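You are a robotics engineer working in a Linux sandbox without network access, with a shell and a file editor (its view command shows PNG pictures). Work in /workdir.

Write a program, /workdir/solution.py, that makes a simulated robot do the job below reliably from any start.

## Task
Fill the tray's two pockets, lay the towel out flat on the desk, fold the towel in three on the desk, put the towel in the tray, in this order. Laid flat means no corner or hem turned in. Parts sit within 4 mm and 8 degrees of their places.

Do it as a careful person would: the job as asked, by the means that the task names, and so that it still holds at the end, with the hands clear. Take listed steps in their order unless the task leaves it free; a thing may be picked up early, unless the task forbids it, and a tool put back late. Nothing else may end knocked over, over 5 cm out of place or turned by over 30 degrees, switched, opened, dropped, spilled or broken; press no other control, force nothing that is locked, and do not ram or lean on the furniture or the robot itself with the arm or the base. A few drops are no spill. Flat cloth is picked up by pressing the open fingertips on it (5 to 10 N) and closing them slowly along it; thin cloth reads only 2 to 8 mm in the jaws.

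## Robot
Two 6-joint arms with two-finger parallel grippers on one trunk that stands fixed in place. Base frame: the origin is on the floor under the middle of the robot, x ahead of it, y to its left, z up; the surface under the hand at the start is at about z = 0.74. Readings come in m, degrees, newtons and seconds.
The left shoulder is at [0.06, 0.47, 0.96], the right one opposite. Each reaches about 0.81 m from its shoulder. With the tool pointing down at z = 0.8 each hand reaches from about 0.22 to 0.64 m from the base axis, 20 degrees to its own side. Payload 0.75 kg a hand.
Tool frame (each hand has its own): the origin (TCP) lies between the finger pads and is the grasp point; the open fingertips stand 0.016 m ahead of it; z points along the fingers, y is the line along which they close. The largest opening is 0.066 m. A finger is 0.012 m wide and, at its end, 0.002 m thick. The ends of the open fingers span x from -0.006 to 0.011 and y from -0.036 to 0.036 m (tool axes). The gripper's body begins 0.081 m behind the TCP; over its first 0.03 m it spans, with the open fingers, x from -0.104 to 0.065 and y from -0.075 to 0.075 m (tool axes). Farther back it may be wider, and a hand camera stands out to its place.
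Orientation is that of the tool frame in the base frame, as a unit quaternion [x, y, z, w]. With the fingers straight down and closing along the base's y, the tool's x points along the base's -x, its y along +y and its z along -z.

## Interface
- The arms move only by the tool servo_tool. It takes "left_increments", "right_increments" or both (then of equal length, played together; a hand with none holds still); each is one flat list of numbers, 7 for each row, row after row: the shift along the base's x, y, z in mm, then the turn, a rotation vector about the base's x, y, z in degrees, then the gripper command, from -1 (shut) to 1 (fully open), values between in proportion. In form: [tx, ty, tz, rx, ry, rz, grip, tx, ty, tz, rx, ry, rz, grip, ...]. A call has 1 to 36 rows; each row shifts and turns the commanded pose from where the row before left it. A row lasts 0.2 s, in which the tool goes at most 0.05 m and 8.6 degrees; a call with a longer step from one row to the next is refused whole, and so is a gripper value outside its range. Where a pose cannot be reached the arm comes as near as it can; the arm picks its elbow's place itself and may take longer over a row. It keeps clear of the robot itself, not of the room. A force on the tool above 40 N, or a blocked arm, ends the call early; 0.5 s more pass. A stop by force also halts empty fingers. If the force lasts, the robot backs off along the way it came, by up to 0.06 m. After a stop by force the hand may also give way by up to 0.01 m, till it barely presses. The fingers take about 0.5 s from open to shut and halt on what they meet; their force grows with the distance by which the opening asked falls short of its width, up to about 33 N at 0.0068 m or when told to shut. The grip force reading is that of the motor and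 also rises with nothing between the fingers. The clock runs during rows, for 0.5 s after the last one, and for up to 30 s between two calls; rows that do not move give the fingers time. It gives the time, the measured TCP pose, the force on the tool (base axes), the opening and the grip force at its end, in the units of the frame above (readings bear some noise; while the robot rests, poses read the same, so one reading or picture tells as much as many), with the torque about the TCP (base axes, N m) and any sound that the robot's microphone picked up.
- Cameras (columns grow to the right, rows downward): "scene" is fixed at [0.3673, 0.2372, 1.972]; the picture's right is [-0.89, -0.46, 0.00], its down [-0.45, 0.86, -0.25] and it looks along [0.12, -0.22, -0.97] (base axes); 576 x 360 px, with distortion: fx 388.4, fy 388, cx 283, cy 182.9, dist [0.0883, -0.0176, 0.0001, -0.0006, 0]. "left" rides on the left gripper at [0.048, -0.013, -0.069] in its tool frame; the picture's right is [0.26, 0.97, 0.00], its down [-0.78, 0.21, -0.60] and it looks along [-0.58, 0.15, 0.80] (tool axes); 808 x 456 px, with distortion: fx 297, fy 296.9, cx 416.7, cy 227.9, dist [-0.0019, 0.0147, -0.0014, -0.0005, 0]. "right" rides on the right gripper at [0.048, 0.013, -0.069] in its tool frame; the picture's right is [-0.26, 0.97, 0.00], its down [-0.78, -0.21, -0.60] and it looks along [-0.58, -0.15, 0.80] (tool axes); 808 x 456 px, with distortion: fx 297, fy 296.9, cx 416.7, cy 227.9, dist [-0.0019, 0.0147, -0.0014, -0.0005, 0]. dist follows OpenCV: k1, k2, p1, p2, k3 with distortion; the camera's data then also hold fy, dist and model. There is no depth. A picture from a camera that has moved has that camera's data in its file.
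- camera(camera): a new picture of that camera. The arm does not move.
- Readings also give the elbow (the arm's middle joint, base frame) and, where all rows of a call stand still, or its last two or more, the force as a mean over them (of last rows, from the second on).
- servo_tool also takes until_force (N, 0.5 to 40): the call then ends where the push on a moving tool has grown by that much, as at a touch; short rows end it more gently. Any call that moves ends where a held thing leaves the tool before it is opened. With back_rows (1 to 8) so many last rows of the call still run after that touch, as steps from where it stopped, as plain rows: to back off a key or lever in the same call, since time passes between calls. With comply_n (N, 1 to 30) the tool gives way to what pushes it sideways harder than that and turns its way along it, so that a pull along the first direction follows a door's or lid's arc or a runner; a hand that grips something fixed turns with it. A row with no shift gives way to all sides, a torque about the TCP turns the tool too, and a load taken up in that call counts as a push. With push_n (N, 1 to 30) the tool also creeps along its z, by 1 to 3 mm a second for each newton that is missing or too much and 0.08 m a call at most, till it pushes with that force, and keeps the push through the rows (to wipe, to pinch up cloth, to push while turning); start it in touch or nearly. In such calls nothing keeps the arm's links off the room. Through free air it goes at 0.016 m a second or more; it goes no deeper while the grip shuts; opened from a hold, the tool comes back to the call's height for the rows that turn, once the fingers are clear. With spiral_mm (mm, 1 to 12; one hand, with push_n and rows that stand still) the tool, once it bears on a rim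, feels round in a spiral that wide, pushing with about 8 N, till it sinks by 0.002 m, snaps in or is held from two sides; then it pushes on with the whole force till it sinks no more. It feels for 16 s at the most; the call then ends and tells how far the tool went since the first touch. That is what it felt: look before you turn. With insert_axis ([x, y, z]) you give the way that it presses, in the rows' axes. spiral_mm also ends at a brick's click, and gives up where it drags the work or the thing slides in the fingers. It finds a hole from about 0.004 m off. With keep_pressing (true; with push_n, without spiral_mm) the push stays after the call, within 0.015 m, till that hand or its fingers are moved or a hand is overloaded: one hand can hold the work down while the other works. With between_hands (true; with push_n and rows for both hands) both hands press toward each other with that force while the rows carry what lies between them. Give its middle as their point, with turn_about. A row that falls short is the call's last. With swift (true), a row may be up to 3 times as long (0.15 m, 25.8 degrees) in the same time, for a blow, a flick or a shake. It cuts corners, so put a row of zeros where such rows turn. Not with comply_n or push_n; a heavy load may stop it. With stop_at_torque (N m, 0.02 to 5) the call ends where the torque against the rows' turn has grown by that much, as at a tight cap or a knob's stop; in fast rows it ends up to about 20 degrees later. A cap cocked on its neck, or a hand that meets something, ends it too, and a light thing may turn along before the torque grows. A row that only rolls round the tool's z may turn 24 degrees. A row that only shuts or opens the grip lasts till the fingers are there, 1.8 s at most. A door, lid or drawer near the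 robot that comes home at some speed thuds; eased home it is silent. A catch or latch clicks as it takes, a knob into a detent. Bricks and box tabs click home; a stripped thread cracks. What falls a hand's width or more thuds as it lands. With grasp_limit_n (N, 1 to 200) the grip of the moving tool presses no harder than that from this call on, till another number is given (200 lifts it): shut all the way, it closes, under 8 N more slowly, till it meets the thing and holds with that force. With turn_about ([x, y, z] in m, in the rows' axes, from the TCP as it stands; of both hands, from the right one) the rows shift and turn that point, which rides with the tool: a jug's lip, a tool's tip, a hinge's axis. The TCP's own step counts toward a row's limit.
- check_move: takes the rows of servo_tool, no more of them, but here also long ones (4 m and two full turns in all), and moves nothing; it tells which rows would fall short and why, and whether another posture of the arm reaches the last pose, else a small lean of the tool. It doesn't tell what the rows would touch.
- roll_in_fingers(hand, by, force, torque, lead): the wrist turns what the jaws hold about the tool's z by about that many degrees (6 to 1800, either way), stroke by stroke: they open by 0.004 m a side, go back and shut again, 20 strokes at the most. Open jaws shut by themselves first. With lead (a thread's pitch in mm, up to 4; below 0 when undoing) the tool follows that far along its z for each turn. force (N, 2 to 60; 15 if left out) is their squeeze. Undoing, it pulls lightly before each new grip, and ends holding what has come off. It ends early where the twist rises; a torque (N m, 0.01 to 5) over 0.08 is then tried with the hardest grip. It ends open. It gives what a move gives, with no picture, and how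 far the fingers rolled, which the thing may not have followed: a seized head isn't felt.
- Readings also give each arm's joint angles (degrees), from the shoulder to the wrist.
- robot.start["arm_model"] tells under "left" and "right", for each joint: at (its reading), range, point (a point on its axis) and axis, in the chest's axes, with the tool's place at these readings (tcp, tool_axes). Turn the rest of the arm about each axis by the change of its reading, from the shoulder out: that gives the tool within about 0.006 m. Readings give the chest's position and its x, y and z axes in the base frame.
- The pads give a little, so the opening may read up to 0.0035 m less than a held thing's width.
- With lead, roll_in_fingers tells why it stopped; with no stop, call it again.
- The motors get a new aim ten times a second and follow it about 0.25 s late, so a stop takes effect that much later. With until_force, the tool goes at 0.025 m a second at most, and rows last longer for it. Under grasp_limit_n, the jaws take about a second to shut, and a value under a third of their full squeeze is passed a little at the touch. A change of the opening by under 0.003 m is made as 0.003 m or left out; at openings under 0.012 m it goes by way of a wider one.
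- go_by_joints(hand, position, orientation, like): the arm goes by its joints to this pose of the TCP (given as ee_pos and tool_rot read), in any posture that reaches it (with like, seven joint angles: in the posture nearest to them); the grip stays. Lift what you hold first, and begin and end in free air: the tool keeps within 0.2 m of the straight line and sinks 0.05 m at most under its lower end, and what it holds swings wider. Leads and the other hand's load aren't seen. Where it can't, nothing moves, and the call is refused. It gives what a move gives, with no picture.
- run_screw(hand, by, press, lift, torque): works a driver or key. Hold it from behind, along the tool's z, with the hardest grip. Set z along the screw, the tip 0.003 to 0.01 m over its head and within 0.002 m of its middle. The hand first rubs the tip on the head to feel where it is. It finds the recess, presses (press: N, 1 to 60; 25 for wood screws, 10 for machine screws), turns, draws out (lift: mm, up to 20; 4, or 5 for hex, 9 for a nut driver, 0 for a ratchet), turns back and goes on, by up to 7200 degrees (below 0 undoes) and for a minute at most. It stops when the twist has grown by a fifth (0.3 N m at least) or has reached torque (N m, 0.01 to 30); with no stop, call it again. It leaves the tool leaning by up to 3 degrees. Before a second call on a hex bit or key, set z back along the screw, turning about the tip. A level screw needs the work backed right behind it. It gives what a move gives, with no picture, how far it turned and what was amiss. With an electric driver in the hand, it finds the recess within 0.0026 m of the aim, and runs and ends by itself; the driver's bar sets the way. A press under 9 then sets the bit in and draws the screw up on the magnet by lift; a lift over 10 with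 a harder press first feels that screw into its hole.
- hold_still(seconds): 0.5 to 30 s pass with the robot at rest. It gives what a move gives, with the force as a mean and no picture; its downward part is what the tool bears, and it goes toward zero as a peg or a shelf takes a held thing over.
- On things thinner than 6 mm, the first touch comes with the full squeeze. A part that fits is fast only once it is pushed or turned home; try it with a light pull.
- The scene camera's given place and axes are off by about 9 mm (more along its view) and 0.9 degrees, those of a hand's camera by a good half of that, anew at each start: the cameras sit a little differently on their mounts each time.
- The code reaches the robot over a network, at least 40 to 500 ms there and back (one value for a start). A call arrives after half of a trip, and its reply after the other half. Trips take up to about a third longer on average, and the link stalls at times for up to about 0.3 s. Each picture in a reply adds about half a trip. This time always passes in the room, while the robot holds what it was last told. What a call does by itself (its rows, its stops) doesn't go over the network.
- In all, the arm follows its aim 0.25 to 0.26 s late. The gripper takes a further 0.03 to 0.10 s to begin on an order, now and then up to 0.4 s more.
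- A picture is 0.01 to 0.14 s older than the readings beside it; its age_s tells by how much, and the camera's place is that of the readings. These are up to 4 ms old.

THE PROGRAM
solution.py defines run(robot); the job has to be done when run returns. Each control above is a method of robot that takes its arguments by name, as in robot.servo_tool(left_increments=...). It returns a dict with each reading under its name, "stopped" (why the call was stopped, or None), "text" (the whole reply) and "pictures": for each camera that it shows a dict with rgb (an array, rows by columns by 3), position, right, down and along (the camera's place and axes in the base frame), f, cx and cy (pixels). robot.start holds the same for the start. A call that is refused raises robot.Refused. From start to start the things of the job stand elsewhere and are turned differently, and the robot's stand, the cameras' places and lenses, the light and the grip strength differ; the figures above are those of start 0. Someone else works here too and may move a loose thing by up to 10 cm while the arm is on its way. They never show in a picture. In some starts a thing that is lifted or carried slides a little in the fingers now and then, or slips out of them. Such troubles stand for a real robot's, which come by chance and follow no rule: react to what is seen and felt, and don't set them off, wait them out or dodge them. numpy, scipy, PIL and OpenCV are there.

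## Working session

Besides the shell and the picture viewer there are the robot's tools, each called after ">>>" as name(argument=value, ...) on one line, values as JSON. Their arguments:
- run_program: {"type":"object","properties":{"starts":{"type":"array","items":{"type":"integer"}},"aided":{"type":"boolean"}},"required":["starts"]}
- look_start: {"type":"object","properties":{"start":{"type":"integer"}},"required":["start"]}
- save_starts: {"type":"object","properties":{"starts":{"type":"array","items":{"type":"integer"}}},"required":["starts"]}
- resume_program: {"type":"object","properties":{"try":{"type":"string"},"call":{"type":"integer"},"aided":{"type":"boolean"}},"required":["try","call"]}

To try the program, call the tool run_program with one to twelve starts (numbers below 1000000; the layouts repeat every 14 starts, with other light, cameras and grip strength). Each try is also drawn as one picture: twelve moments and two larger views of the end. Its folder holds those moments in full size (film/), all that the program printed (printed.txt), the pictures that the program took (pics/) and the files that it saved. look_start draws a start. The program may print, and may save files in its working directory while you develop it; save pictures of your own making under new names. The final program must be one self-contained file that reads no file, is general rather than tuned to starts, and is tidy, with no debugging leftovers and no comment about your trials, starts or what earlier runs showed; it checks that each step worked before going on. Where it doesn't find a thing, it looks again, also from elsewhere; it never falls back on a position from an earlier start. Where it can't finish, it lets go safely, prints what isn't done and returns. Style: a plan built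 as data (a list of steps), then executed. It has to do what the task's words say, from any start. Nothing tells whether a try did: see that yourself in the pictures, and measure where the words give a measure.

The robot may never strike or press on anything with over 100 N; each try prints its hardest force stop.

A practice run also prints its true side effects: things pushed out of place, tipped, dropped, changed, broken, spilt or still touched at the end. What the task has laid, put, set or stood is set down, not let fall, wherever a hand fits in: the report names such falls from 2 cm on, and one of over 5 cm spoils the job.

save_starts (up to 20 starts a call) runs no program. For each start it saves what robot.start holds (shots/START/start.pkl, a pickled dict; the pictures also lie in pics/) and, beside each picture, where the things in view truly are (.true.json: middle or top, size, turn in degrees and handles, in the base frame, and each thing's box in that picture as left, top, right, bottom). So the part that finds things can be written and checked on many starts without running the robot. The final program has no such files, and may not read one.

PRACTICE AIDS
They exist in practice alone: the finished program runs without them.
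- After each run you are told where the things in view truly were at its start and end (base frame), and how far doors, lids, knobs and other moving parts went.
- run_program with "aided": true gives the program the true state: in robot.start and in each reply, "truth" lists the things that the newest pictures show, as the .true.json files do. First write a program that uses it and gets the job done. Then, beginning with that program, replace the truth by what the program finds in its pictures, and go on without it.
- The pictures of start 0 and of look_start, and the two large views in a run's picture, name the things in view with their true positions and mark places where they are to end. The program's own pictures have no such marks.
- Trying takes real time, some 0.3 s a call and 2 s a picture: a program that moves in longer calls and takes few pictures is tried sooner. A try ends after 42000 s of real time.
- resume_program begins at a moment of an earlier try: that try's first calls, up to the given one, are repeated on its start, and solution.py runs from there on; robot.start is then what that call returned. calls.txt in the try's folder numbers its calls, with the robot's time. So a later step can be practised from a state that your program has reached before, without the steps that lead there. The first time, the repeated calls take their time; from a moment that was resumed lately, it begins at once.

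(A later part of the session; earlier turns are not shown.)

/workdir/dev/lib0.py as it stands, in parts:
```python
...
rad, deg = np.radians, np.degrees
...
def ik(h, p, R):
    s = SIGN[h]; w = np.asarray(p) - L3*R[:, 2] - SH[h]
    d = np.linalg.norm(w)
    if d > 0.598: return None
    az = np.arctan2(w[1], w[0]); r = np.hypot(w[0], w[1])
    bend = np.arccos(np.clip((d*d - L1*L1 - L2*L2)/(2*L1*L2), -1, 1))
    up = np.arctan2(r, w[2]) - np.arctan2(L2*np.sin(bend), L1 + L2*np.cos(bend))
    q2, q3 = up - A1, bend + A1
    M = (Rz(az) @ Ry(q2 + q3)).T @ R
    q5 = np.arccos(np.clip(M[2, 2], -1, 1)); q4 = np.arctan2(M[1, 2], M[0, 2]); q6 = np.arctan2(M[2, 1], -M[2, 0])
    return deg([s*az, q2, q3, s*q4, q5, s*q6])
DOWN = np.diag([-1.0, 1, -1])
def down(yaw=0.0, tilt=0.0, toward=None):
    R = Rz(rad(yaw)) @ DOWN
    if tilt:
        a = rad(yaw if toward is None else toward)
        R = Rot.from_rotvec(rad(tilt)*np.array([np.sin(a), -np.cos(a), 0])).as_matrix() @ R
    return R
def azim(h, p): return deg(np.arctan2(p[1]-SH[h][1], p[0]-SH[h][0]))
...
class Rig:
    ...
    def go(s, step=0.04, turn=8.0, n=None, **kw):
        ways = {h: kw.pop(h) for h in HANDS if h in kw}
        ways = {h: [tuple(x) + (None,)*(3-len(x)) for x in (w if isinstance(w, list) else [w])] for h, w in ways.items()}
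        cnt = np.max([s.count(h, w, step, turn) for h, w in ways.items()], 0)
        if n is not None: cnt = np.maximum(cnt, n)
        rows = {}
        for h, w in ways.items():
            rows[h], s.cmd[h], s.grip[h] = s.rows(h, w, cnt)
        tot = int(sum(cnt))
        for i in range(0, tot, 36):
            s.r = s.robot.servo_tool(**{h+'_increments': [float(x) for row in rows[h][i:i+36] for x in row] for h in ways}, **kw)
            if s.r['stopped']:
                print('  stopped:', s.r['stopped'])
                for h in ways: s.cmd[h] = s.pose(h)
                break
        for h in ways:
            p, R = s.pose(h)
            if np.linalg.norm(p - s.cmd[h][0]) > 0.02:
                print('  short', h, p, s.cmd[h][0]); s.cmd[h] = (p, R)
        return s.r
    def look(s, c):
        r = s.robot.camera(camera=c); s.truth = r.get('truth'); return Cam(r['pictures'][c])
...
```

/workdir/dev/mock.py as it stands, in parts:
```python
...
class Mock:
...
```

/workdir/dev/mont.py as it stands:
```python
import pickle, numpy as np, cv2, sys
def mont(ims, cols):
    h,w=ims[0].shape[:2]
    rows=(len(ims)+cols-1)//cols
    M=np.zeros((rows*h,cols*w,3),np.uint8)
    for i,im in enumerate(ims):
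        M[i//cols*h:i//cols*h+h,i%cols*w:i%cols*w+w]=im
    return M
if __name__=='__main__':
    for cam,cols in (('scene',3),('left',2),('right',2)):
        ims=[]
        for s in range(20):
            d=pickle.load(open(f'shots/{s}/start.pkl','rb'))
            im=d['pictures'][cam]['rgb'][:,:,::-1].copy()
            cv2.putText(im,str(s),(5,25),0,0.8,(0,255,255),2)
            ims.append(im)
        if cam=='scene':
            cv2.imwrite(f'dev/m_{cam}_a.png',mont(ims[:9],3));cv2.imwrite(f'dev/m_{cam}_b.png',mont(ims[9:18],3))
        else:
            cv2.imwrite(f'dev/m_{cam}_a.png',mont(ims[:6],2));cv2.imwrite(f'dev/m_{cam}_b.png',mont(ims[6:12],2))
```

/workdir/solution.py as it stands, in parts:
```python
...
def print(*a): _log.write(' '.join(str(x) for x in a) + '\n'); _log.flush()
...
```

```bash
cd /workdir && cat dev/cl.py && cat dev/e4.py && cat dev/mock.py
```

```text
import os, random, traceback
_log = open('log.txt', 'w')
def print(*a): _log.write(' '.join(str(x) for x in a) + '\n'); _log.flush()
ZT = 0.758
def towel(g, tag, cam='scene'):
    g.tag = tag
    if hasattr(g.robot, 'fake'): return g.robot.fake(tag)
    if cam: g.look(cam)
    t = thing(g.r['truth'], 'towel') if not cam else thing(g.truth, 'towel')
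    if t is None: g.look('scene'); t = thing(g.truth, 'towel')
    oc = np.array(t['own_corners'])
    print(tag, 't', g.r['time'], 'open', t['lies_open'], 'top', t['top_z'], oc.round(3).tolist(), 'sides', np.linalg.norm(oc - np.roll(oc, -1, 0), axis=1).round(3), {k: v for k, v in t.items() if k not in ('name','box','lies_open','top_z','own_corners','corners','centre')})
    return oc, np.array(t['centre'])
def air(h, p, yaw=None, lim=0.565, mint=0, toward=None):
    p = np.asarray(p, float); a = azim(h, p) if toward is None else toward
    for t in range(mint, 110):
        R = down(a if yaw is None else yaw, t, a)
        if np.linalg.norm(p - L3*R[:, 2] - SH[h]) < lim: break
    else: print('  unreachable', h, p); R = down(a if yaw is None else yaw, 85, a)
    return p, R
def flat_pose(h, p, close):
    p = np.asarray(p, float); best = None
    want = deg(np.arctan2(close[1], close[0])) - 90; az = azim(h, p)
    for d in range(-180, 181, 5):
        yaw = want + d; off = min(abs(d), 180 - abs(d)); rel = (yaw - az + 180) % 360 - 180
        if abs(rel) > 110: continue
        for t in range(0, 41, 2):
            R = down(yaw, t)
            if all(np.linalg.norm(p + [0, 0, dz] - L3*R[:, 2] - SH[h]) < 0.585 for dz in (0, 0.04)):
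                c = off + 0.5*t + 0.1*abs(rel)
                if best is None or c < best[0]: best = (c, R, az + rel, t)
                break
    if best is None: best = (0, down(az, 40), az, 40)
    print('   pose', h, p, 'yaw', round(best[2]), 'tilt', best[3])
    return best[1]
def tip_pose(xy, R, z):
    return np.array([xy[0], xy[1], z]) - R @ [0.0025, 0, 0.016]
def pinch(g, spec, width=1.0, shots=False, rows=6, press=0.007, shift=None, z=0.74):
    Rs = {h: flat_pose(h, [*xy[:2], ZT], c) for h, (xy, c) in spec.items()}
    P = {h: tip_pose(spec[h][0], Rs[h], z) for h in spec}
    g.go(**{h: [(P[h] + [0, 0, 0.05], Rs[h], width)] for h in spec}, step=0.05)
    g.go(**{h: [(P[h] + [0, 0, 0.012],), (P[h] - [0, 0, 0.005],)] for h in spec}, step=0.02)
    for h in spec: g.say('  pressed', h)
    if shots:
        for h in spec: g.look(h)
    Q = {h: np.array([*g.cmd[h][0][:2], g.pose(h)[0][2] - press]) for h in spec}
    sh = {h: (shift[h] if shift else 0) for h in spec}
    g.go(**{h: [(Q[h],), (Q[h] + sh[h], None, -1), (None,), (Q[h] + sh[h] + [0, 0, 0.035],)] for h in spec}, n=[1, rows, 2, 2])
    for h in spec: g.say('  shut', h)
    if shots:
        for h in spec: g.look(h)
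def perp(d): return np.array([-d[1], d[0], 0])
def both(g, pts, ys, step=0.04, yaw=None, n=None, **kw):
    g.go(**{h: [air(h, [x, y, z], None if yaw is None else SIGN[h]*yaw, lim=0.582, **kw) for x, z in pts] for h, y in zip(HANDS, ys)}, step=step, n=n)
def letgo(g, hands=HANDS, to=0.2):
    g.go(**{h: [(None, None, to), (g.cmd[h][0] - 0.04*g.cmd[h][1][:, 2] + [0, 0, 0.02],)] for h in hands}, n=[3, 2])
def view(g, tag):
    g.go(left=([0.33, 0.24, 1.03], down(-45, -12), 1), right=([0.3, -0.22, 1.03], down(45, -12), 1), step=0.05)
    g.look('left'); g.look('right'); return towel(g, tag)
def edge_pinch(g, cl, cr, inward, var):
    u = unit((cl - cr)*[1, 1, 0]); v = perp(u); v = v*np.sign(v @ inward)
    depth, width, still = var
    half = 0.033*(width + 1)/2
    spec = {'left': (cl - 0.02*u + (depth - half)*v, v), 'right': (cr + 0.02*u + (depth - half)*v, v)}
    pinch(g, spec, width=width, shots=True, shift={h: v*half*still for h in HANDS})
    return np.linalg.norm(cl - cr) - 0.04
def run(robot):
    try: main(robot)
    except Exception: print(traceback.format_exc()); raise
def main(robot):
    g = Rig(robot)
    var = random.choice([(0.02, 0.3, 1.0), (0.035, 0.6, 1.0), (0.025, 0.5, 0.0), (0.045, 1.0, 0.5)]); print('VAR', var)
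    t = thing(robot.start['truth'], 'towel'); oc = np.array(t['own_corners']); m = np.array(t['centre'])
    x0 = thing(robot.start['truth'], 'desk')['top'][0] - 0.3
    A = oc[2]; d = unit((m - A)*[1, 1, 0])
    g.go(right=air('right', [0.3, -0.17, 0.9], mint=65), step=0.05)
    pinch(g, {'left': (A + 0.022*d, perp(d))})
    g.go(left=[air('left', [0.52, 0.2, 1.1]), air('left', [0.45, 0.1, 1.35]), air('left', [0.42, 0.05, 1.36])], step=0.05)
    g.go(right=air('right', [0.38, -0.14, 0.88], mint=65), n=[5]); towel(g, 'hang1', 'right')
    g.go(right=air('right', [0.3, -0.08, 0.88], mint=65), n=[3]); oc, m = towel(g, 'hang2', 'right')
    C = oc[0]; p, R = air('right', C + [0, 0, 0.02], mint=65); zt = R[:, 2]
    g.go(right=[(p - 0.05*unit(zt*[1, 1, 0]) - [0, 0, 0.04], R), (p - [0, 0, 0.04],)]); oc, m = towel(g, 'hang3', 'right')
    p = oc[0] + [0, 0, 0.02]
    g.go(right=[(p,), (None, None, -1), (None,)], n=[2, 3, 1]); g.say('airgrip', 'right'); g.look('right')
    span = np.linalg.norm(g.pose('left')[0] - g.pose('right')[0]); print('span', span)
    xs = max(x0 + 0.07, 0.28); ys = (-0.13 + span - 0.02, -0.13)
    g.go(left=air('left', [0.36, 0.25, 1.2]), right=air('right', [0.34, -0.05, 0.98], mint=40), step=0.05)
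    both(g, [(xs, 1.03), (xs, 1.0)], ys, mint=20, n=[1, 3]); towel(g, 'diag')
    both(g, [(xs + 0.06, 0.95), (xs + 0.18, 0.86), (xs + 0.28, 0.785)], ys, mint=20)
    g.go(left=(None, None, 0.5), n=[2])
    g.go(left=[air('left', g.cmd['left'][0] + [-0.03, 0, 0.1]), ([0.33, 0.15, 1.0], down(-45, -12), 1)], step=0.05)
    g.look('left'); oc, m = towel(g, 'laid')
    D = oc[1]; d = unit(unit((oc[2] - D)*[1, 1, 0]) + unit((oc[0] - D)*[1, 1, 0]))
    pinch(g, {'left': (D + 0.022*d, perp(d))}, shots=True)
    yc = 0.02; ys = (yc + 0.115, yc - 0.115)
    both(g, [(0.42, 1.0), (0.38, 1.2)], (yc + 0.10, yc - 0.10), step=0.05)
    xs = max(x0 + 0.02, 0.24)
    both(g, [(xs, 1.19), (xs, 1.17)], ys, n=[1, 3]); towel(g, 'sheet')
    both(g, [(xs + 0.07, 1.12), (xs + 0.2, 1.0), (xs + 0.36, 0.85), (0.68, 0.79)], ys)
    letgo(g); oc, m = view(g, 'flat1')
    near = oc[np.argsort(oc[:, 0])[:2]]; cl, cr = near[np.argsort(-near[:, 1])]
    edge_pinch(g, cl, cr, np.array([1., 0, 0]), var); w = np.linalg.norm(g.pose('left')[0] - g.pose('right')[0])
    ys = (yc + w/2, yc - w/2)
    both(g, [(0.36, 0.95), (0.55, 1.2), (0.71, 1.19)], ys, yaw=90, step=0.05)
    both(g, [(0.71, 1.17), (0.65, 1.12), (0.5, 0.98), (0.35, 0.83), (max(0.275, x0 + 0.035), 0.765)], ys, yaw=90, n=[3, 1, 1, 1, 1])
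    g.look('left'); letgo(g); oc, m = view(g, 'flat2')
    o = np.argsort(oc[:, 0]); near = oc[o[:2]]; cl, cr = near[np.argsort(-near[:, 1])]; fi = o[2:]
    Lt = oc[fi, 0].mean() - near[:, 0].mean()
    edge_pinch(g, cl, cr, np.array([1., 0, 0]), var); w = np.linalg.norm(g.pose('left')[0] - g.pose('right')[0]); ys = (yc + w/2, yc - w/2)
    both(g, [(0.22, 0.92)], ys, yaw=90); oc, m = towel(g, 'pulled')
    xf = oc[fi, 0].mean(); xt = xf - Lt/3 - 0.015; xc = xf - 2*Lt/3
    both(g, [(xc, 0.89), (xc + 0.07, 0.86), (xt - 0.02, 0.80), (xt, 0.772)], ys, yaw=90, step=0.03)
    g.look('left'); letgo(g); oc, m = view(g, 'fold1')
    far = oc[fi]; cl, cr = far[np.argsort(-far[:, 1])]; xf = far[:, 0].mean()
    edge_pinch(g, cl, cr, np.array([-1., 0, 0]), var); w = np.linalg.norm(g.pose('left')[0] - g.pose('right')[0]); ym = far[:, 1].mean(); ys = (ym + w/2, ym - w/2)
    r = Lt/3 - 0.015; xc = xf - Lt/3
    both(g, [(xc + r*np.cos(a), 0.765 + 0.012*a/np.pi + 0.85*r*np.sin(a)) for a in rad([30, 60, 90, 120, 150, 180])], ys, yaw=90)
    g.look('left'); letgo(g); oc, m = view(g, 'fold2')
    e = np.array([xc - Lt/6, oc[:, 1].min() + 0.015, 0.74])
    pinch(g, {'right': (e, np.array([0, 1., 0]))}, shots=True)
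    g.go(right=[air('right', [e[0], e[1] + 0.08, 0.92], 0), air('right', [e[0], e[1] + 0.1, 1.08], 0)]); g.look('left'); towel(g, 'carry')
    T = np.array(thing(robot.start['truth'], 'tray')['top'])
    g.go(right=[air('right', [T[0] + 0.13, T[1], 1.08], 90, toward=30)], left=([0.36, -0.02, 1.0], down(-70, 10)), step=0.05)
    g.go(right=[air('right', [T[0] + a, T[1], z], 90, toward=30) for a, z in ((0.14, 1.035), (0.1, 0.99), (-0.03, 0.89), (-0.13, 0.785))], step=0.03)
    g.look('left'); letgo(g, ('right',), -0.1)
    g.go(right=([T[0] - 0.15, T[1], 1.0], down(20, -10), 1), step=0.05); g.look('right'); towel(g, 'end')
import sys, pickle, runpy, numpy as np
sys.path.insert(0,'/workdir/dev')
from lib0 import *
import json
class Mock:
    class Refused(Exception): pass
    def __init__(s, n, fakes):
        s.start=pickle.load(open(f'/workdir/shots/{n}/start.pkl','rb')); s.start['truth']=json.load(open(f'/workdir/shots/{n}/pics/000_scene.true.json'))['things']
        s.r={k:v for k,v in s.start.items()}; s.fakes=fakes
        s.P={h:(np.array(s.r[h+'_ee_pos']),Rot.from_quat(s.r[h+'_tool_rot']).as_matrix()) for h in HANDS}; s.q={h:ik(h,*s.P[h]) for h in HANDS}; s.nc=0
    def fake(s,tag):
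        oc=np.array(s.fakes[tag],float); sys.stdout.write(f'{tag} t={s.r["time"]:.1f}\n'); return oc,oc.mean(0)
    def servo_tool(s,**kw):
        s.nc+=1
        for h in HANDS:
            if h+'_increments' not in kw: continue
            rows=np.array(kw[h+'_increments']).reshape(-1,7); assert len(rows)<=36
            p,R=s.P[h]; msg=set()
            for r in rows:
                assert np.linalg.norm(r[:3])<=50.01*(3 if kw.get('swift') else 1) and np.linalg.norm(r[3:6])<=8.6*(3 if kw.get('swift') else 1) and abs(r[6])<=1.0001,r
                p=p+r[:3]/1000; R=Rot.from_rotvec(rad(r[3:6])).as_matrix()@R; q=ik(h,p,R)
                if q is None: msg.add('reach'); continue
                if q[4]>124 or q[4]<8 or abs(q[3])>170 or abs(q[5])>170 or q[1]>70 or q[2]>170: msg.add('limit %s'%np.round(q,-1))
                if np.abs(q-s.q[h]).max()>35: msg.add('jump')
                s.q[h]=q
                low=min((p+R@np.array(c))[2] for c in [(x,y,-.081) for x in (-.104,.065) for y in (-.04,.04)]+[(0,.075,-.081),(0,-.075,-.081),(.068,0,-.06)])
                if low<0.748: msg.add('body low %.2f'%low)
            if msg: sys.stdout.write(f'call {s.nc} {h} {p.round(3)} {sorted(msg)[:4]}\n')
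            s.P[h]=(p,R); s.r[h+'_ee_pos']=[p[0],p[1],max(p[2],0.756)]; s.r[h+'_tool_rot']=Rot.from_matrix(R).as_quat()
        s.r['time']+=len(rows)*.2+.7; return dict(s.r)
    def camera(s,camera): return dict(s.start)
    def hold_still(s,seconds): s.r['time']+=seconds; return dict(s.r)
    def check_move(s,**kw): return {'text':''}
```

View /workdir/start0/pics/000_scene.png

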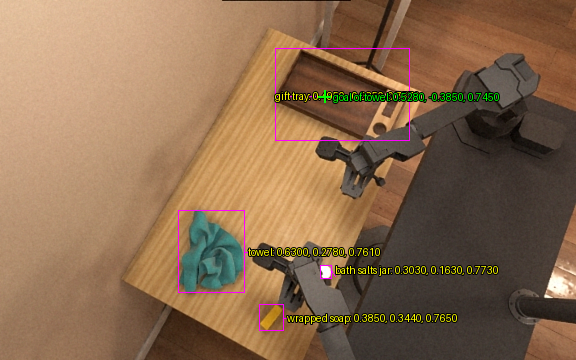

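```bash
cd /workdir && ls /tmp/m runs/005_start1 runs/005_start1/pics; cat shots/0/pics/000_scene.true.json; cat dev/pm.py; cat /tmp/m/*.py
```

```text
/tmp/m:
log.txt

runs/005_start1:
calls.txt
film
film.png
pics
printed.txt
solution.py

runs/005_start1/pics:
000_left.json
000_left.png
000_right.json
000_right.png
000_scene.json
000_scene.png
005_left.json
005_left.png
009_left.json
009_left.png
014_scene.json
014_scene.png
017_right.json
017_right.png
021_right.json
021_right.png
025_scene.json
025_scene.png
030_right.json
030_right.png
031_scene.json
031_scene.png
{"time_s": 0.0, "things": [{"name": "bath salts jar", "centre": [0.303, 0.163, 0.773], "size": [0.042, 0.042, 0.067], "yaw": 178.0, "tilt": 0, "foot_top_z": [0.74, 0.807], "box": [320, 265, 331, 278]}, {"name": "wrapped soap", "centre": [0.385, 0.344, 0.765], "size": [0.07, 0.028, 0.05], "yaw": -104.0, "tilt": 0, "foot_top_z": [0.74, 0.79], "box": [259, 304, 283, 330]}, {"name": "towel", "centre": [0.63, 0.278, 0.761], "corners": [[0.574, 0.199, 0.76], [0.751, 0.171, 0.743], [0.679, 0.382, 0.743], [0.529, 0.306, 0.758]], "top_z": 0.815, "own_corners": [[0.619, 0.344, 0.743], [0.543, 0.234, 0.743], [0.751, 0.171, 0.743], [0.646, 0.396, 0.76]], "lies_open": 0.29, "box": [178, 210, 244, 292]}, {"name": "desk", "top": [0.549, -0.04, 0.74], "size": [0.98, 0.588], "yaw": -90.0}, {"name": "tray", "top": [0.528, -0.385, 0.745], "size": [0.188, 0.322], "yaw": -90.0}, {"name": "gift tray", "centre": [0.495, -0.385, 0.757], "size": [0.2, 0.4, 0.034], "yaw": -90.0, "tilt": 0, "foot_top_z": [0.74, 0.774], "box": [275, 48, 409, 140]}]}import sys, glob, cv2, numpy as np, os
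sys.path.insert(0,'/workdir/dev')
from mont import mont
# usage: pm.py out cols scale files...
out,cols,sc=sys.argv[1],int(sys.argv[2]),float(sys.argv[3])
ims=[]
for f in sys.argv[4:]:
    im=cv2.imread(f)
    W,H=int(808*sc),int(456*sc)
    k=min(W/im.shape[1],H/im.shape[0])
    im=cv2.resize(im,None,fx=k,fy=k,interpolation=cv2.INTER_AREA if k<1 else cv2.INTER_CUBIC)
    c=np.zeros((H,W,3),np.uint8);c[:im.shape[0],:im.shape[1]]=im[:H,:W]
    cv2.putText(c,os.path.basename(f)[:-4],(3,14),0,0.5,(0,255,255),1)
    ims.append(c)
cv2.imwrite(out,mont(ims,cols))cat: '/tmp/m/*.py': No such file or directory
```

View /workdir/runs/005_start1/film.png

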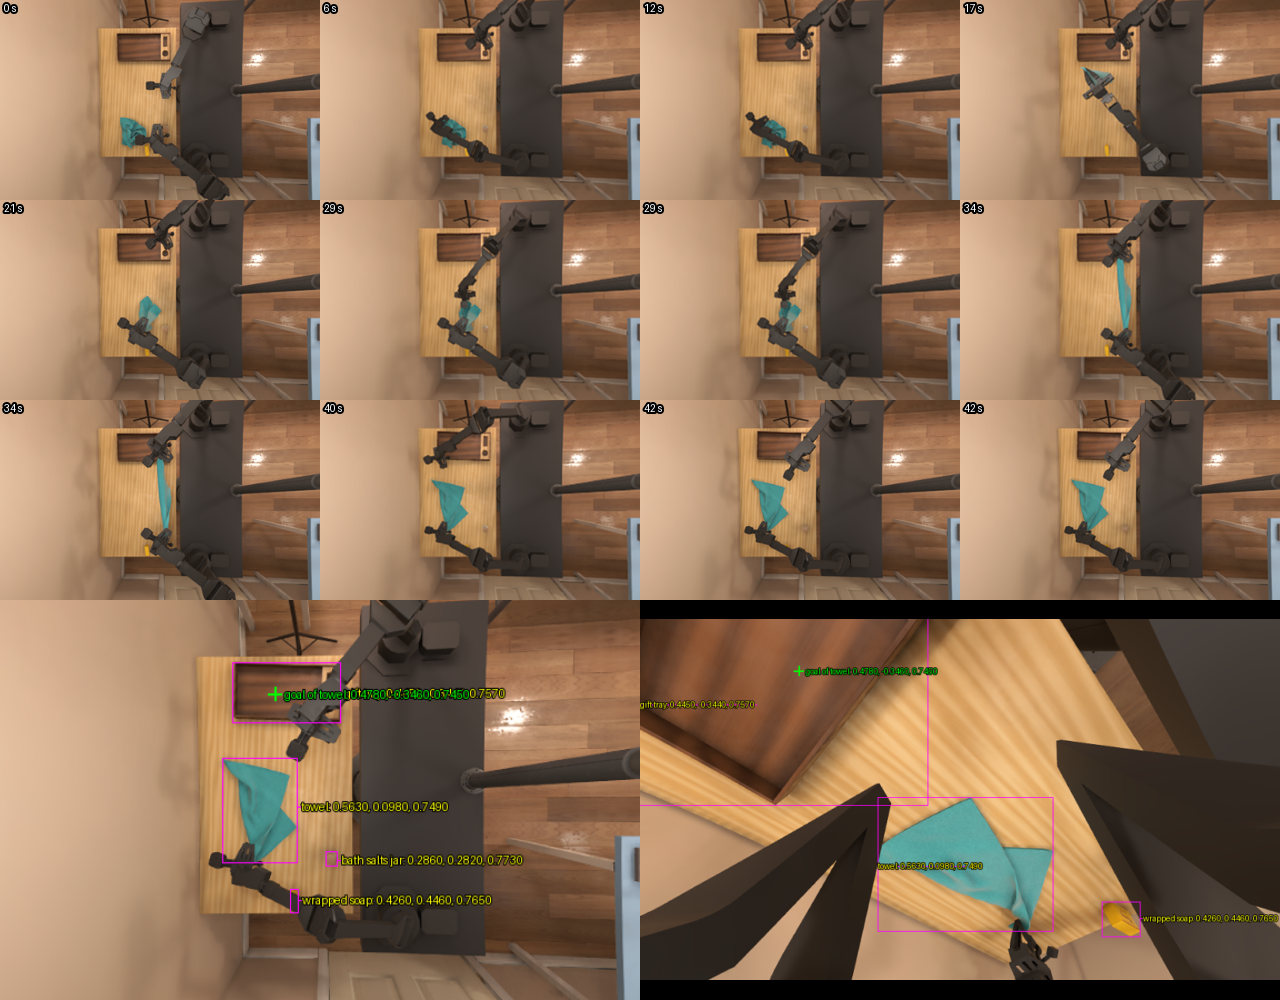

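```bash
cd /workdir && cat runs/005_start1/printed.txt | cut -c1-400; cat runs/005_start1/calls.txt | head -50
```

```text
   pose left [0.6225 0.2133 0.758 ] yaw -52 tilt 12
  pressed t 6.4 left [0.6184, 0.214, 0.7589] cmd [0.6219 0.214  0.7682] F [-18.5, 8.1, 9.8] w 0.0652 0.0 q [22.5, 63.0, 0.0, 44.1, 7.4, 63.6, -31.9]
  short left [0.6163 0.2172 0.7673] [0.6298 0.2225 0.7982]
  shut t 11.5 left [0.6163, 0.2172, 0.7673] cmd [0.6163 0.2172 0.7673] F [5.5, -2.4, -4.4] w 0.0038 24.1 q [22.3, 63.1, 0.0, 42.2, 7.3, 67.2, -32.2]
  short left [ 0.4558 -0.0662  1.3016] [ 0.44 -0.06  1.29]
tail t 20.6 open 0.23 top 1.065 [[0.422, 0.03, 0.746], [0.367, 0.092, 0.747], [0.457, 0.215, 1.035], [0.441, 0.228, 0.844]] sides [0.083 0.326 0.192 0.222] {}
   pose right [0.4208 0.052  0.758 ] yaw 93 tilt 20
  pressed t 25.3 right [0.4221, 0.049, 0.7564] cmd [0.421  0.0488 0.7679] F [-8.8, -10.3, 4.4] w 0.0659 0.0 q [50.5, 66.0, 0.0, 40.0, 16.6, 61.7, -48.9]
  short right [0.418  0.0519 0.7657] [0.4267 0.0547 0.7948]
  shut t 29.6 right [0.418, 0.0519, 0.7657] cmd [0.418  0.0519 0.7657] F [8.6, 9.2, -4.0] w 0.0043 23.9 q [50.9, 66.7, 0.0, 36.7, 16.2, 65.6, -47.5]
  short right [ 0.3203 -0.1934  1.0697] [ 0.319 -0.21   1.05 ]
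diag t 34.3 open 0.23 top 1.074 [[0.3, -0.201, 1.069], [0.257, -0.018, 0.894], [0.337, 0.269, 1.044], [0.298, 0.153, 0.902]] sides [0.257 0.334 0.187 0.391] {}
  short left [0.5984 0.2651 0.7789] [0.619 0.28  0.77 ]
laid t 42.1 open 0.53 top 0.789 [[0.703, -0.099, 0.749], [0.442, -0.034, 0.744], [0.632, 0.283, 0.765], [0.417, 0.168, 0.747]] sides [0.269 0.37  0.244 0.391] {}
Traceback (most recent call last):
  File "solution.py", line 179, in run
    pinch(g, {'right': (B + 0.022*d, perp(d))}, shots=True)
    ~~~~~^^^^^^^^^^^^^^^^^^^^^^^^^^^^^^^^^^^^^^^^^^^^^^^^^^
  File "solution.py", line 138, in pinch
    Rs = {h: flat_pose(h, [*xy[:2], ZT], c) for h, (xy, c) in spec.items()}
             ~~~~~~~~~^^^^^^^^^^^^^^^^^^^^^
  File "solution.py", line 133, in flat_pose
    print('   pose', h, p, 'yaw', round(best[2]), 'tilt', best[3])
                                        ~~~~^^^
TypeError: 'NoneType' object is not subscriptable
1 1.8 s servo_tool
2 4.8 s servo_tool
3 6.4 s servo_tool
4 6.5 s camera
5 10.5 s servo_tool
6 11.5 s servo_tool
7 11.6 s camera
8 15.7 s servo_tool
9 16.8 s servo_tool
10 20.6 s servo_tool
11 20.7 s camera
12 23.8 s servo_tool
13 25.3 s servo_tool
14 25.4 s camera
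15 28.7 s servo_tool
16 29.6 s servo_tool
17 29.7 s camera
18 32.6 s servo_tool
19 34.3 s servo_tool
20 34.3 s camera
21 38.4 s servo_tool
22 39.8 s servo_tool
23 42.1 s servo_tool
24 42.2 s camera
25 42.4 s camera
```

```bash
cd /workdir && cat > dev/runmock.py <<'EOF'
import sys, runpy, os
sys.path.insert(0,'/workdir/dev')
from mock import Mock
os.makedirs('/tmp/m',exist_ok=True); os.chdir('/tmp/m')
F={'hang1':[[.42,.05,.865],[.42,.1,.955],[.42,.05,1.36],[.4,0,1.12]]}
F['hang2']=F['hang3']=F['hang1']; F['diag']=F['hang1']; F['sheet']=F['hang1']; F['carry']=F['end']=F['hang1']
F['laid']=[[.58,-.14,.76],[.40,.0,.744],[.58,.33,.75],[.42,.17,.745]]
F['flat1']=[[.7,-.12,.744],[.7,.15,.744],[.28,.15,.744],[.28,-.12,.744]]
F['flat2']=F['flat1']; F['pulled']=[[.56,-.12,.744],[.56,.15,.744],[.22,.15,.9],[.22,-.12,.9]]
F['fold1']=[[.56,-.12,.744],[.56,.15,.744],[.42,.15,.75],[.42,-.12,.75]]
F['fold2']=[[.28,-.12,.744],[.28,.15,.744],[.42,.15,.75],[.42,-.12,.75]]
for n in map(int,sys.argv[1:]):
    print('== start',n); runpy.run_path('/workdir/solution.py')['run'](Mock(n,F))
EOF
python - <<'EOF'
import sys; sys.path.insert(0,'/workdir/dev')
from lib0 import *
for p in [(.42,.05,.885),(.38,-.14,.88),(.3,-.08,.88),(.46,0.0,.885),(.42,0,.885),(.36,0,.885), (.42,.05,.95)]:
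    for t in (20,30,40,50,65,80,90):
        a=azim('right',p); q=ik('right',p,down(a,t,a)); print(p,t,None if q is None else q.round())
EOF
python - <<'EOF'
import pickle
s=pickle.load(open('/workdir/shots/0/start.pkl','rb'))
for j in s['arm_model']['right']['joints'] if 'joints' in s['arm_model']['right'] else s['arm_model']['right'].items(): print(j)
EOF
```

```text
(0.42, 0.05, 0.885) 20 [55. 49. 48.  0. 63. -0.]
(0.42, 0.05, 0.885) 30 [55. 42. 65.  0. 43.  0.]
(0.42, 0.05, 0.885) 40 [55. 38. 77.  0. 26. -0.]
(0.42, 0.05, 0.885) 50 [55. 36. 86.  0.  9. -0.]
(0.42, 0.05, 0.885) 65 [  55.   36.   95.  180.   16. -180.]
(0.42, 0.05, 0.885) 80 [  55.   41.   99.  180.   40. -180.]
(0.42, 0.05, 0.885) 90 [  55.   46.   98.  180.   54. -180.]
(0.38, -0.14, 0.88) 20 [ 46.  16. 107.   0.  37.   0.]
(0.38, -0.14, 0.88) 30 [ 46.  13. 116.   0.  22.  -0.]
(0.38, -0.14, 0.88) 40 [ 46.  11. 123.   0.   6.  -0.]
(0.38, -0.14, 0.88) 50 [  46.   12.  130.  180.   11. -180.]
(0.38, -0.14, 0.88) 65 [ 46.  16. 136. 180.  38. 180.]
(0.38, -0.14, 0.88) 80 [  46.   26.  139.  180.   65. -180.]
(0.38, -0.14, 0.88) 90 [  46.   34.  138.  180.   82. -180.]
(0.3, -0.08, 0.88) 20 [ 58.  16. 108.  -0.  37.   0.]
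(0.3, -0.08, 0.88) 30 [ 58.  13. 116.  -0.  21.   0.]
(0.3, -0.08, 0.88) 40 [ 58.  11. 124.  -0.   6.   0.]
(0.3, -0.08, 0.88) 50 [  58.   11.  130. -180.   11.  180.]
(0.3, -0.08, 0.88) 65 [  58.   16.  137. -180.   38.  180.]
(0.3, -0.08, 0.88) 80 [ 58.  26. 139. 180.  65. 180.]
(0.3, -0.08, 0.88) 90 [  58.   34.  138. -180.   82.  180.]
(0.46, 0.0, 0.885) 20 [50. 45. 56. -0. 59.  0.]
(0.46, 0.0, 0.885) 30 [50. 39. 71.  0. 41. -0.]
(0.46, 0.0, 0.885) 40 [50. 35. 82.  0. 23. -0.]
(0.46, 0.0, 0.885) 50 [50. 33. 90.  0.  7. -0.]
(0.46, 0.0, 0.885) 65 [  50.   34.   99.  180.   18. -180.]
(0.46, 0.0, 0.885) 80 [  50.   39.  103.  180.   42. -180.]
(0.46, 0.0, 0.885) 90 [  50.   44.  102.  180.   56. -180.]
(0.42, 0, 0.885) 20 [53. 39. 67. -0. 54. -0.]
(0.42, 0, 0.885) 30 [53. 34. 79.  0. 37. -0.]
(0.42, 0, 0.885) 40 [53. 31. 89.  0. 20. -0.]
(0.42, 0, 0.885) 50 [53. 29. 97.  0.  3. -0.]
(0.42, 0, 0.885) 65 [  53.   31.  106.  180.   22. -180.]
(0.42, 0, 0.885) 80 [  53.   36.  109.  180.   45. -180.]
(0.42, 0, 0.885) 90 [  53.   41.  109.  180.   60. -180.]
(0.36, 0, 0.885) 20 [57. 32. 79.  0. 49. -0.]
(0.36, 0, 0.885) 30 [57. 28. 90. -0. 32. -0.]
(0.36, 0, 0.885) 40 [57. 25. 99.  0. 16. -0.]
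(0.36, 0, 0.885) 50 [  57.   24.  107. -180.    1.  180.]
(0.36, 0, 0.885) 65 [ 57.  26. 114. 180.  26. 180.]
(0.36, 0, 0.885) 80 [  57.   33.  118.  180.   50. -180.]
(0.36, 0, 0.885) 90 [  57.   38.  117. -180.   65.  180.]
(0.42, 0.05, 0.95) 20 [55. 49. 36.  0. 75. -0.]
(0.42, 0.05, 0.95) 30 [55. 39. 58.  0. 54. -0.]
(0.42, 0.05, 0.95) 40 [55. 33. 72.  0. 35. -0.]
(0.42, 0.05, 0.95) 50 [55. 30. 82.  0. 18. -0.]
(0.42, 0.05, 0.95) 65 [  55.   29.   93.  180.    7. -180.]
(0.42, 0.05, 0.95) 80 [  55.   32.   99.  180.   31. -180.]
(0.42, 0.05, 0.95) 90 [  55.   36.  100.  180.   46. -180.]
('at', [54.09, 26.62, 0.0, 61.83, 0.05, 92.87, 53.65])
('range', [[-175.0, 175.0], [-104.0, 70.0], [0.0, 0.0], [2.0, 178.0], [-175.0, 175.0], [-105.0, 126.0], [-175.0, 175.0]])
('point', [[0.06, -0.47, -0.0481], [0.06, -0.47, 0.0], [0.06, -0.47, 0.0], [0.1701, -0.318, 0.2415], [0.2873, -0.1561, 0.2469], [0.346, -0.0751, 0.2496], [0.3445, -0.077, 0.1449]])
('axis', [[0.0, 0.0, 1.0], [-0.8099, 0.5865, 0.0], [0.0, 0.0, 0.0], [-0.8099, 0.5865, 0.0], [0.5863, 0.8096, 0.027], [-0.8099, 0.5865, 0.0008], [-0.0142, -0.0183, -0.9997]])
('slides', [False, False, False, False, False, False, False])
('tcp', [0.3432, -0.0788, 0.0499])
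('tool_axes', [[-0.9999, -0.0067, 0.0136], [-0.007, 0.9998, -0.0182], [-0.0134, -0.0183, -0.9997]])
```

```bash
cd /workdir && python - <<'EOF'
import re
s=open('dev/lib0.py').read()
s=s.replace("    return deg([s*az, q2, q3, s*q4, q5, s*q6])","    if abs(q4) > np.pi/2: q4, q5, q6 = q4 - np.pi*np.sign(q4), -q5, (q6 + 2*np.pi) % (2*np.pi) - np.pi\n    return deg([s*az, q2, q3, s*q4, q5, s*q6])")
s=s.replace("if np.linalg.norm(p - s.cmd[h][0]) > 0.02:\n                print('  short', h, p, s.cmd[h][0]); s.cmd[h] = (p, R)","if np.linalg.norm(p - s.cmd[h][0]) > 0.02:\n                print('  short', h, p, s.cmd[h][0], s.r['text'][:300].replace('\\n', ' | '))\n                if np.linalg.norm(p - s.cmd[h][0]) > 0.04 or 'short' in s.r['text']: s.cmd[h] = (p, R)")
open('dev/lib0.py','w').write(s)
s=open('dev/mock.py').read()
s=s.replace("q[4]>124 or q[4]<8 or","q[4]>124 or q[4]<-100 or")
s=s.replace("s.r={k:v for k,v in s.start.items()};","s.r={k:v for k,v in s.start.items()}; s.r['text']='';")
open('dev/mock.py','w').write(s)
s=open('dev/e4.py').read()
s=s.replace("(0.55, 1.2), (0.71, 1.19)]","(0.55, 1.18), (0.68, 1.18)]").replace("[(0.71, 1.17), (0.65, 1.12)","[(0.68, 1.16), (0.64, 1.11)").replace("yc = 0.02;","yc = 0.01;")
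open('dev/e4.py','w').write(s)
EOF
cat dev/lib0.py dev/cl.py dev/e4.py > solution.py; python dev/runmock.py 1 0; grep -n "short" runs/00*/printed.txt | head; python - <<'EOF'
import pickle
L=pickle.load(open('/workdir/runs/004_start1/log.pkl','rb'))
print(type(L), len(L)); x=L[0]; print(type(x))
for y in (x if not isinstance(x,dict) else [x]):
    if isinstance(y,dict):
        print(y.keys()); print(y.get('text'))
EOF
```

```text
== start 1
call 1 right [ 0.3  -0.17  0.9 ] ['jump']
hang1 t=15.0
hang2 t=16.3
hang3 t=18.2
diag t=25.3
laid t=31.6
sheet t=43.5
flat1 t=51.8
flat2 t=70.3
pulled t=78.1
fold1 t=84.6
fold2 t=97.8
carry t=106.4
end t=117.6
== start 0
call 1 right [ 0.3  -0.17  0.9 ] ['jump']
call 3 left [0.727 0.189 0.749] ['limit [20. 70. 30. -0. 40.  0.]', 'reach']
call 4 left [0.727 0.189 0.784] ['limit [20. 70. 30. -0. 40.  0.]', 'reach']
hang1 t=15.4
hang2 t=16.7
hang3 t=18.6
diag t=25.5
laid t=32.0
sheet t=43.7
flat1 t=51.8
flat2 t=70.3
pulled t=77.9
fold1 t=84.4
fold2 t=97.8
carry t=106.4
end t=117.6
runs/002_start0/printed.txt:37:{'stopped': None, 'text': 'left hand would fall short: row 1, 2 (row 1: the arm is stretched; short by 0.203 m and 0.0 degrees; no clear posture reaches the last pose from here)', 'left hand would fall short': 'row 1, 2 (row 1: the arm is stretched; short by 0.203 m and 0.0 degrees; no clear posture reaches the last pose from here)', 'truth': [{'name': 'bath salts jar', 'centre': [0.303, 0.163, 0.773], 'size': [0.042, 0.042, 0.067], 'yaw': 178.0, 'tilt': 0, 'foot_top_z': [0.74, 0.807]}, {'name': 'wrapped soap', 'centre': [0.385, 0.344, 0.765], 'size': [0.07, 0.028, 0.05], 'yaw': -104.0, 'tilt': 0, 'foot_top_z': [0.74, 0.79]}, {'name': 'towel', 'centre': [0.63, 0.278, 0.761], 'corners': [[0.574, 0.199, 0.76], [0.751, 0.171, 0.743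], [0.679, 0.382, 0.743], [0.529, 0.306, 0.758]], 'top_z': 0.815, 'own_corners': [[0.619, 0.344, 0.743], [0.543, 0.234, 0.743], [0.751, 0.171, 0.743], [0.646, 0.396, 0.76]], 'lies_open': 0.29}, {'name': 'desk', 'top': [0.549, -0.04, 0.74], 'size': [0.98, 0.588], 'yaw': -90.0}, {'name': 'tray', 'top': [0.528, -0.385, 0.745], 'size': [0.188, 0.322], 'yaw': -90.0}, {'name': 'gift tray', 'centre': [0.495, -0.385, 0.757], 'size': [0.2, 0.4, 0.034], 'yaw': -90.0, 'tilt': 0, 'foot_top_z': [0.74, 0.774]}], 'pictures': {}}
runs/003_start1/printed.txt:19:  short left [0.6117 0.226  0.8375] [0.6175 0.2196 0.86  ]
runs/004_start1/printed.txt:1:  short left [0.5295 0.0692 1.0278] [0.545 0.1   1.1  ]
runs/004_start2/printed.txt:1:  short left [0.5276 0.071  1.0376] [0.545 0.1   1.1  ]
runs/004_start3/printed.txt:1:  short left [0.5314 0.075  1.0375] [0.545 0.1   1.1  ]
runs/004_start4/printed.txt:1:  short left [0.5279 0.0712 1.0273] [0.545 0.1   1.1  ]
runs/005_start1/printed.txt:3:  short left [0.6163 0.2172 0.7673] [0.6298 0.2225 0.7982]
runs/005_start1/printed.txt:5:  short left [ 0.4558 -0.0662  1.3016] [ 0.44 -0.06  1.29]
runs/005_start1/printed.txt:9:  short right [0.418  0.0519 0.7657] [0.4267 0.0547 0.7948]
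runs/005_start1/printed.txt:11:  short right [ 0.3203 -0.1934  1.0697] [ 0.319 -0.21   1.05 ]
<class 'list'> 13
<class 'dict'>
dict_keys(['h', 'r', 'cam', 'truth', 'cmd'])
None
```

```bash
cd /workdir && python - <<'EOF'
import json, numpy as np
for n in range(20):
    T={t['name']:t for t in json.load(open(f'shots/{n}/pics/000_scene.true.json'))['things']}
    t=T.get('towel')
    if not t: print(n,'none'); continue
    oc=np.array(t['own_corners'])
    print(n, T['desk']['top'][0], oc[2], 'dist', np.hypot(oc[2,0]-.06,oc[2,1]-.47).round(3), t['centre'], t['top_z'], t['lies_open'])
EOF
```

```text
0 0.549 [0.751 0.171 0.743] dist 0.753 [0.63, 0.278, 0.761] 0.815 0.29
1 0.499 [0.636 0.196 0.743] dist 0.638 [0.536, 0.324, 0.759] 0.798 0.3
2 0.499 [0.695 0.299 0.743] dist 0.658 [0.55, 0.367, 0.759] 0.799 0.31
3 0.499 [0.645 0.129 0.743] dist 0.677 [0.549, 0.274, 0.759] 0.82 0.33
4 0.499 [0.687 0.297 0.743] dist 0.65 [0.552, 0.306, 0.76] 0.809 0.27
5 0.499 [0.709 0.23  0.743] dist 0.692 [0.555, 0.273, 0.758] 0.794 0.32
6 0.499 [0.635 0.191 0.743] dist 0.639 [0.549, 0.338, 0.759] 0.808 0.32
7 0.449 [0.574 0.177 0.743] dist 0.592 [0.487, 0.305, 0.76] 0.804 0.29
8 0.449 [0.596 0.259 0.743] dist 0.576 [0.458, 0.356, 0.758] 0.801 0.33
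9 0.499 [0.641 0.15  0.743] dist 0.663 [0.533, 0.283, 0.76] 0.81 0.3
10 0.499 [0.699 0.277 0.744] dist 0.668 [0.553, 0.315, 0.76] 0.803 0.29
11 0.499 [0.64  0.188 0.743] dist 0.645 [0.551, 0.338, 0.759] 0.82 0.34
12 0.499 [0.595 0.148 0.743] dist 0.624 [0.478, 0.272, 0.758] 0.793 0.32
13 0.549 [0.753 0.139 0.743] dist 0.768 [0.648, 0.272, 0.759] 0.8 0.33
14 0.549 [0.751 0.171 0.743] dist 0.753 [0.63, 0.278, 0.761] 0.815 0.29
15 0.499 [0.636 0.196 0.743] dist 0.638 [0.536, 0.324, 0.759] 0.798 0.3
16 0.499 [0.695 0.299 0.743] dist 0.658 [0.55, 0.367, 0.759] 0.799 0.31
17 0.499 [0.645 0.129 0.743] dist 0.677 [0.549, 0.274, 0.759] 0.82 0.33
18 0.499 [0.687 0.297 0.743] dist 0.65 [0.552, 0.306, 0.76] 0.809 0.27
19 0.499 [0.709 0.23  0.743] dist 0.692 [0.555, 0.273, 0.758] 0.794 0.32
```

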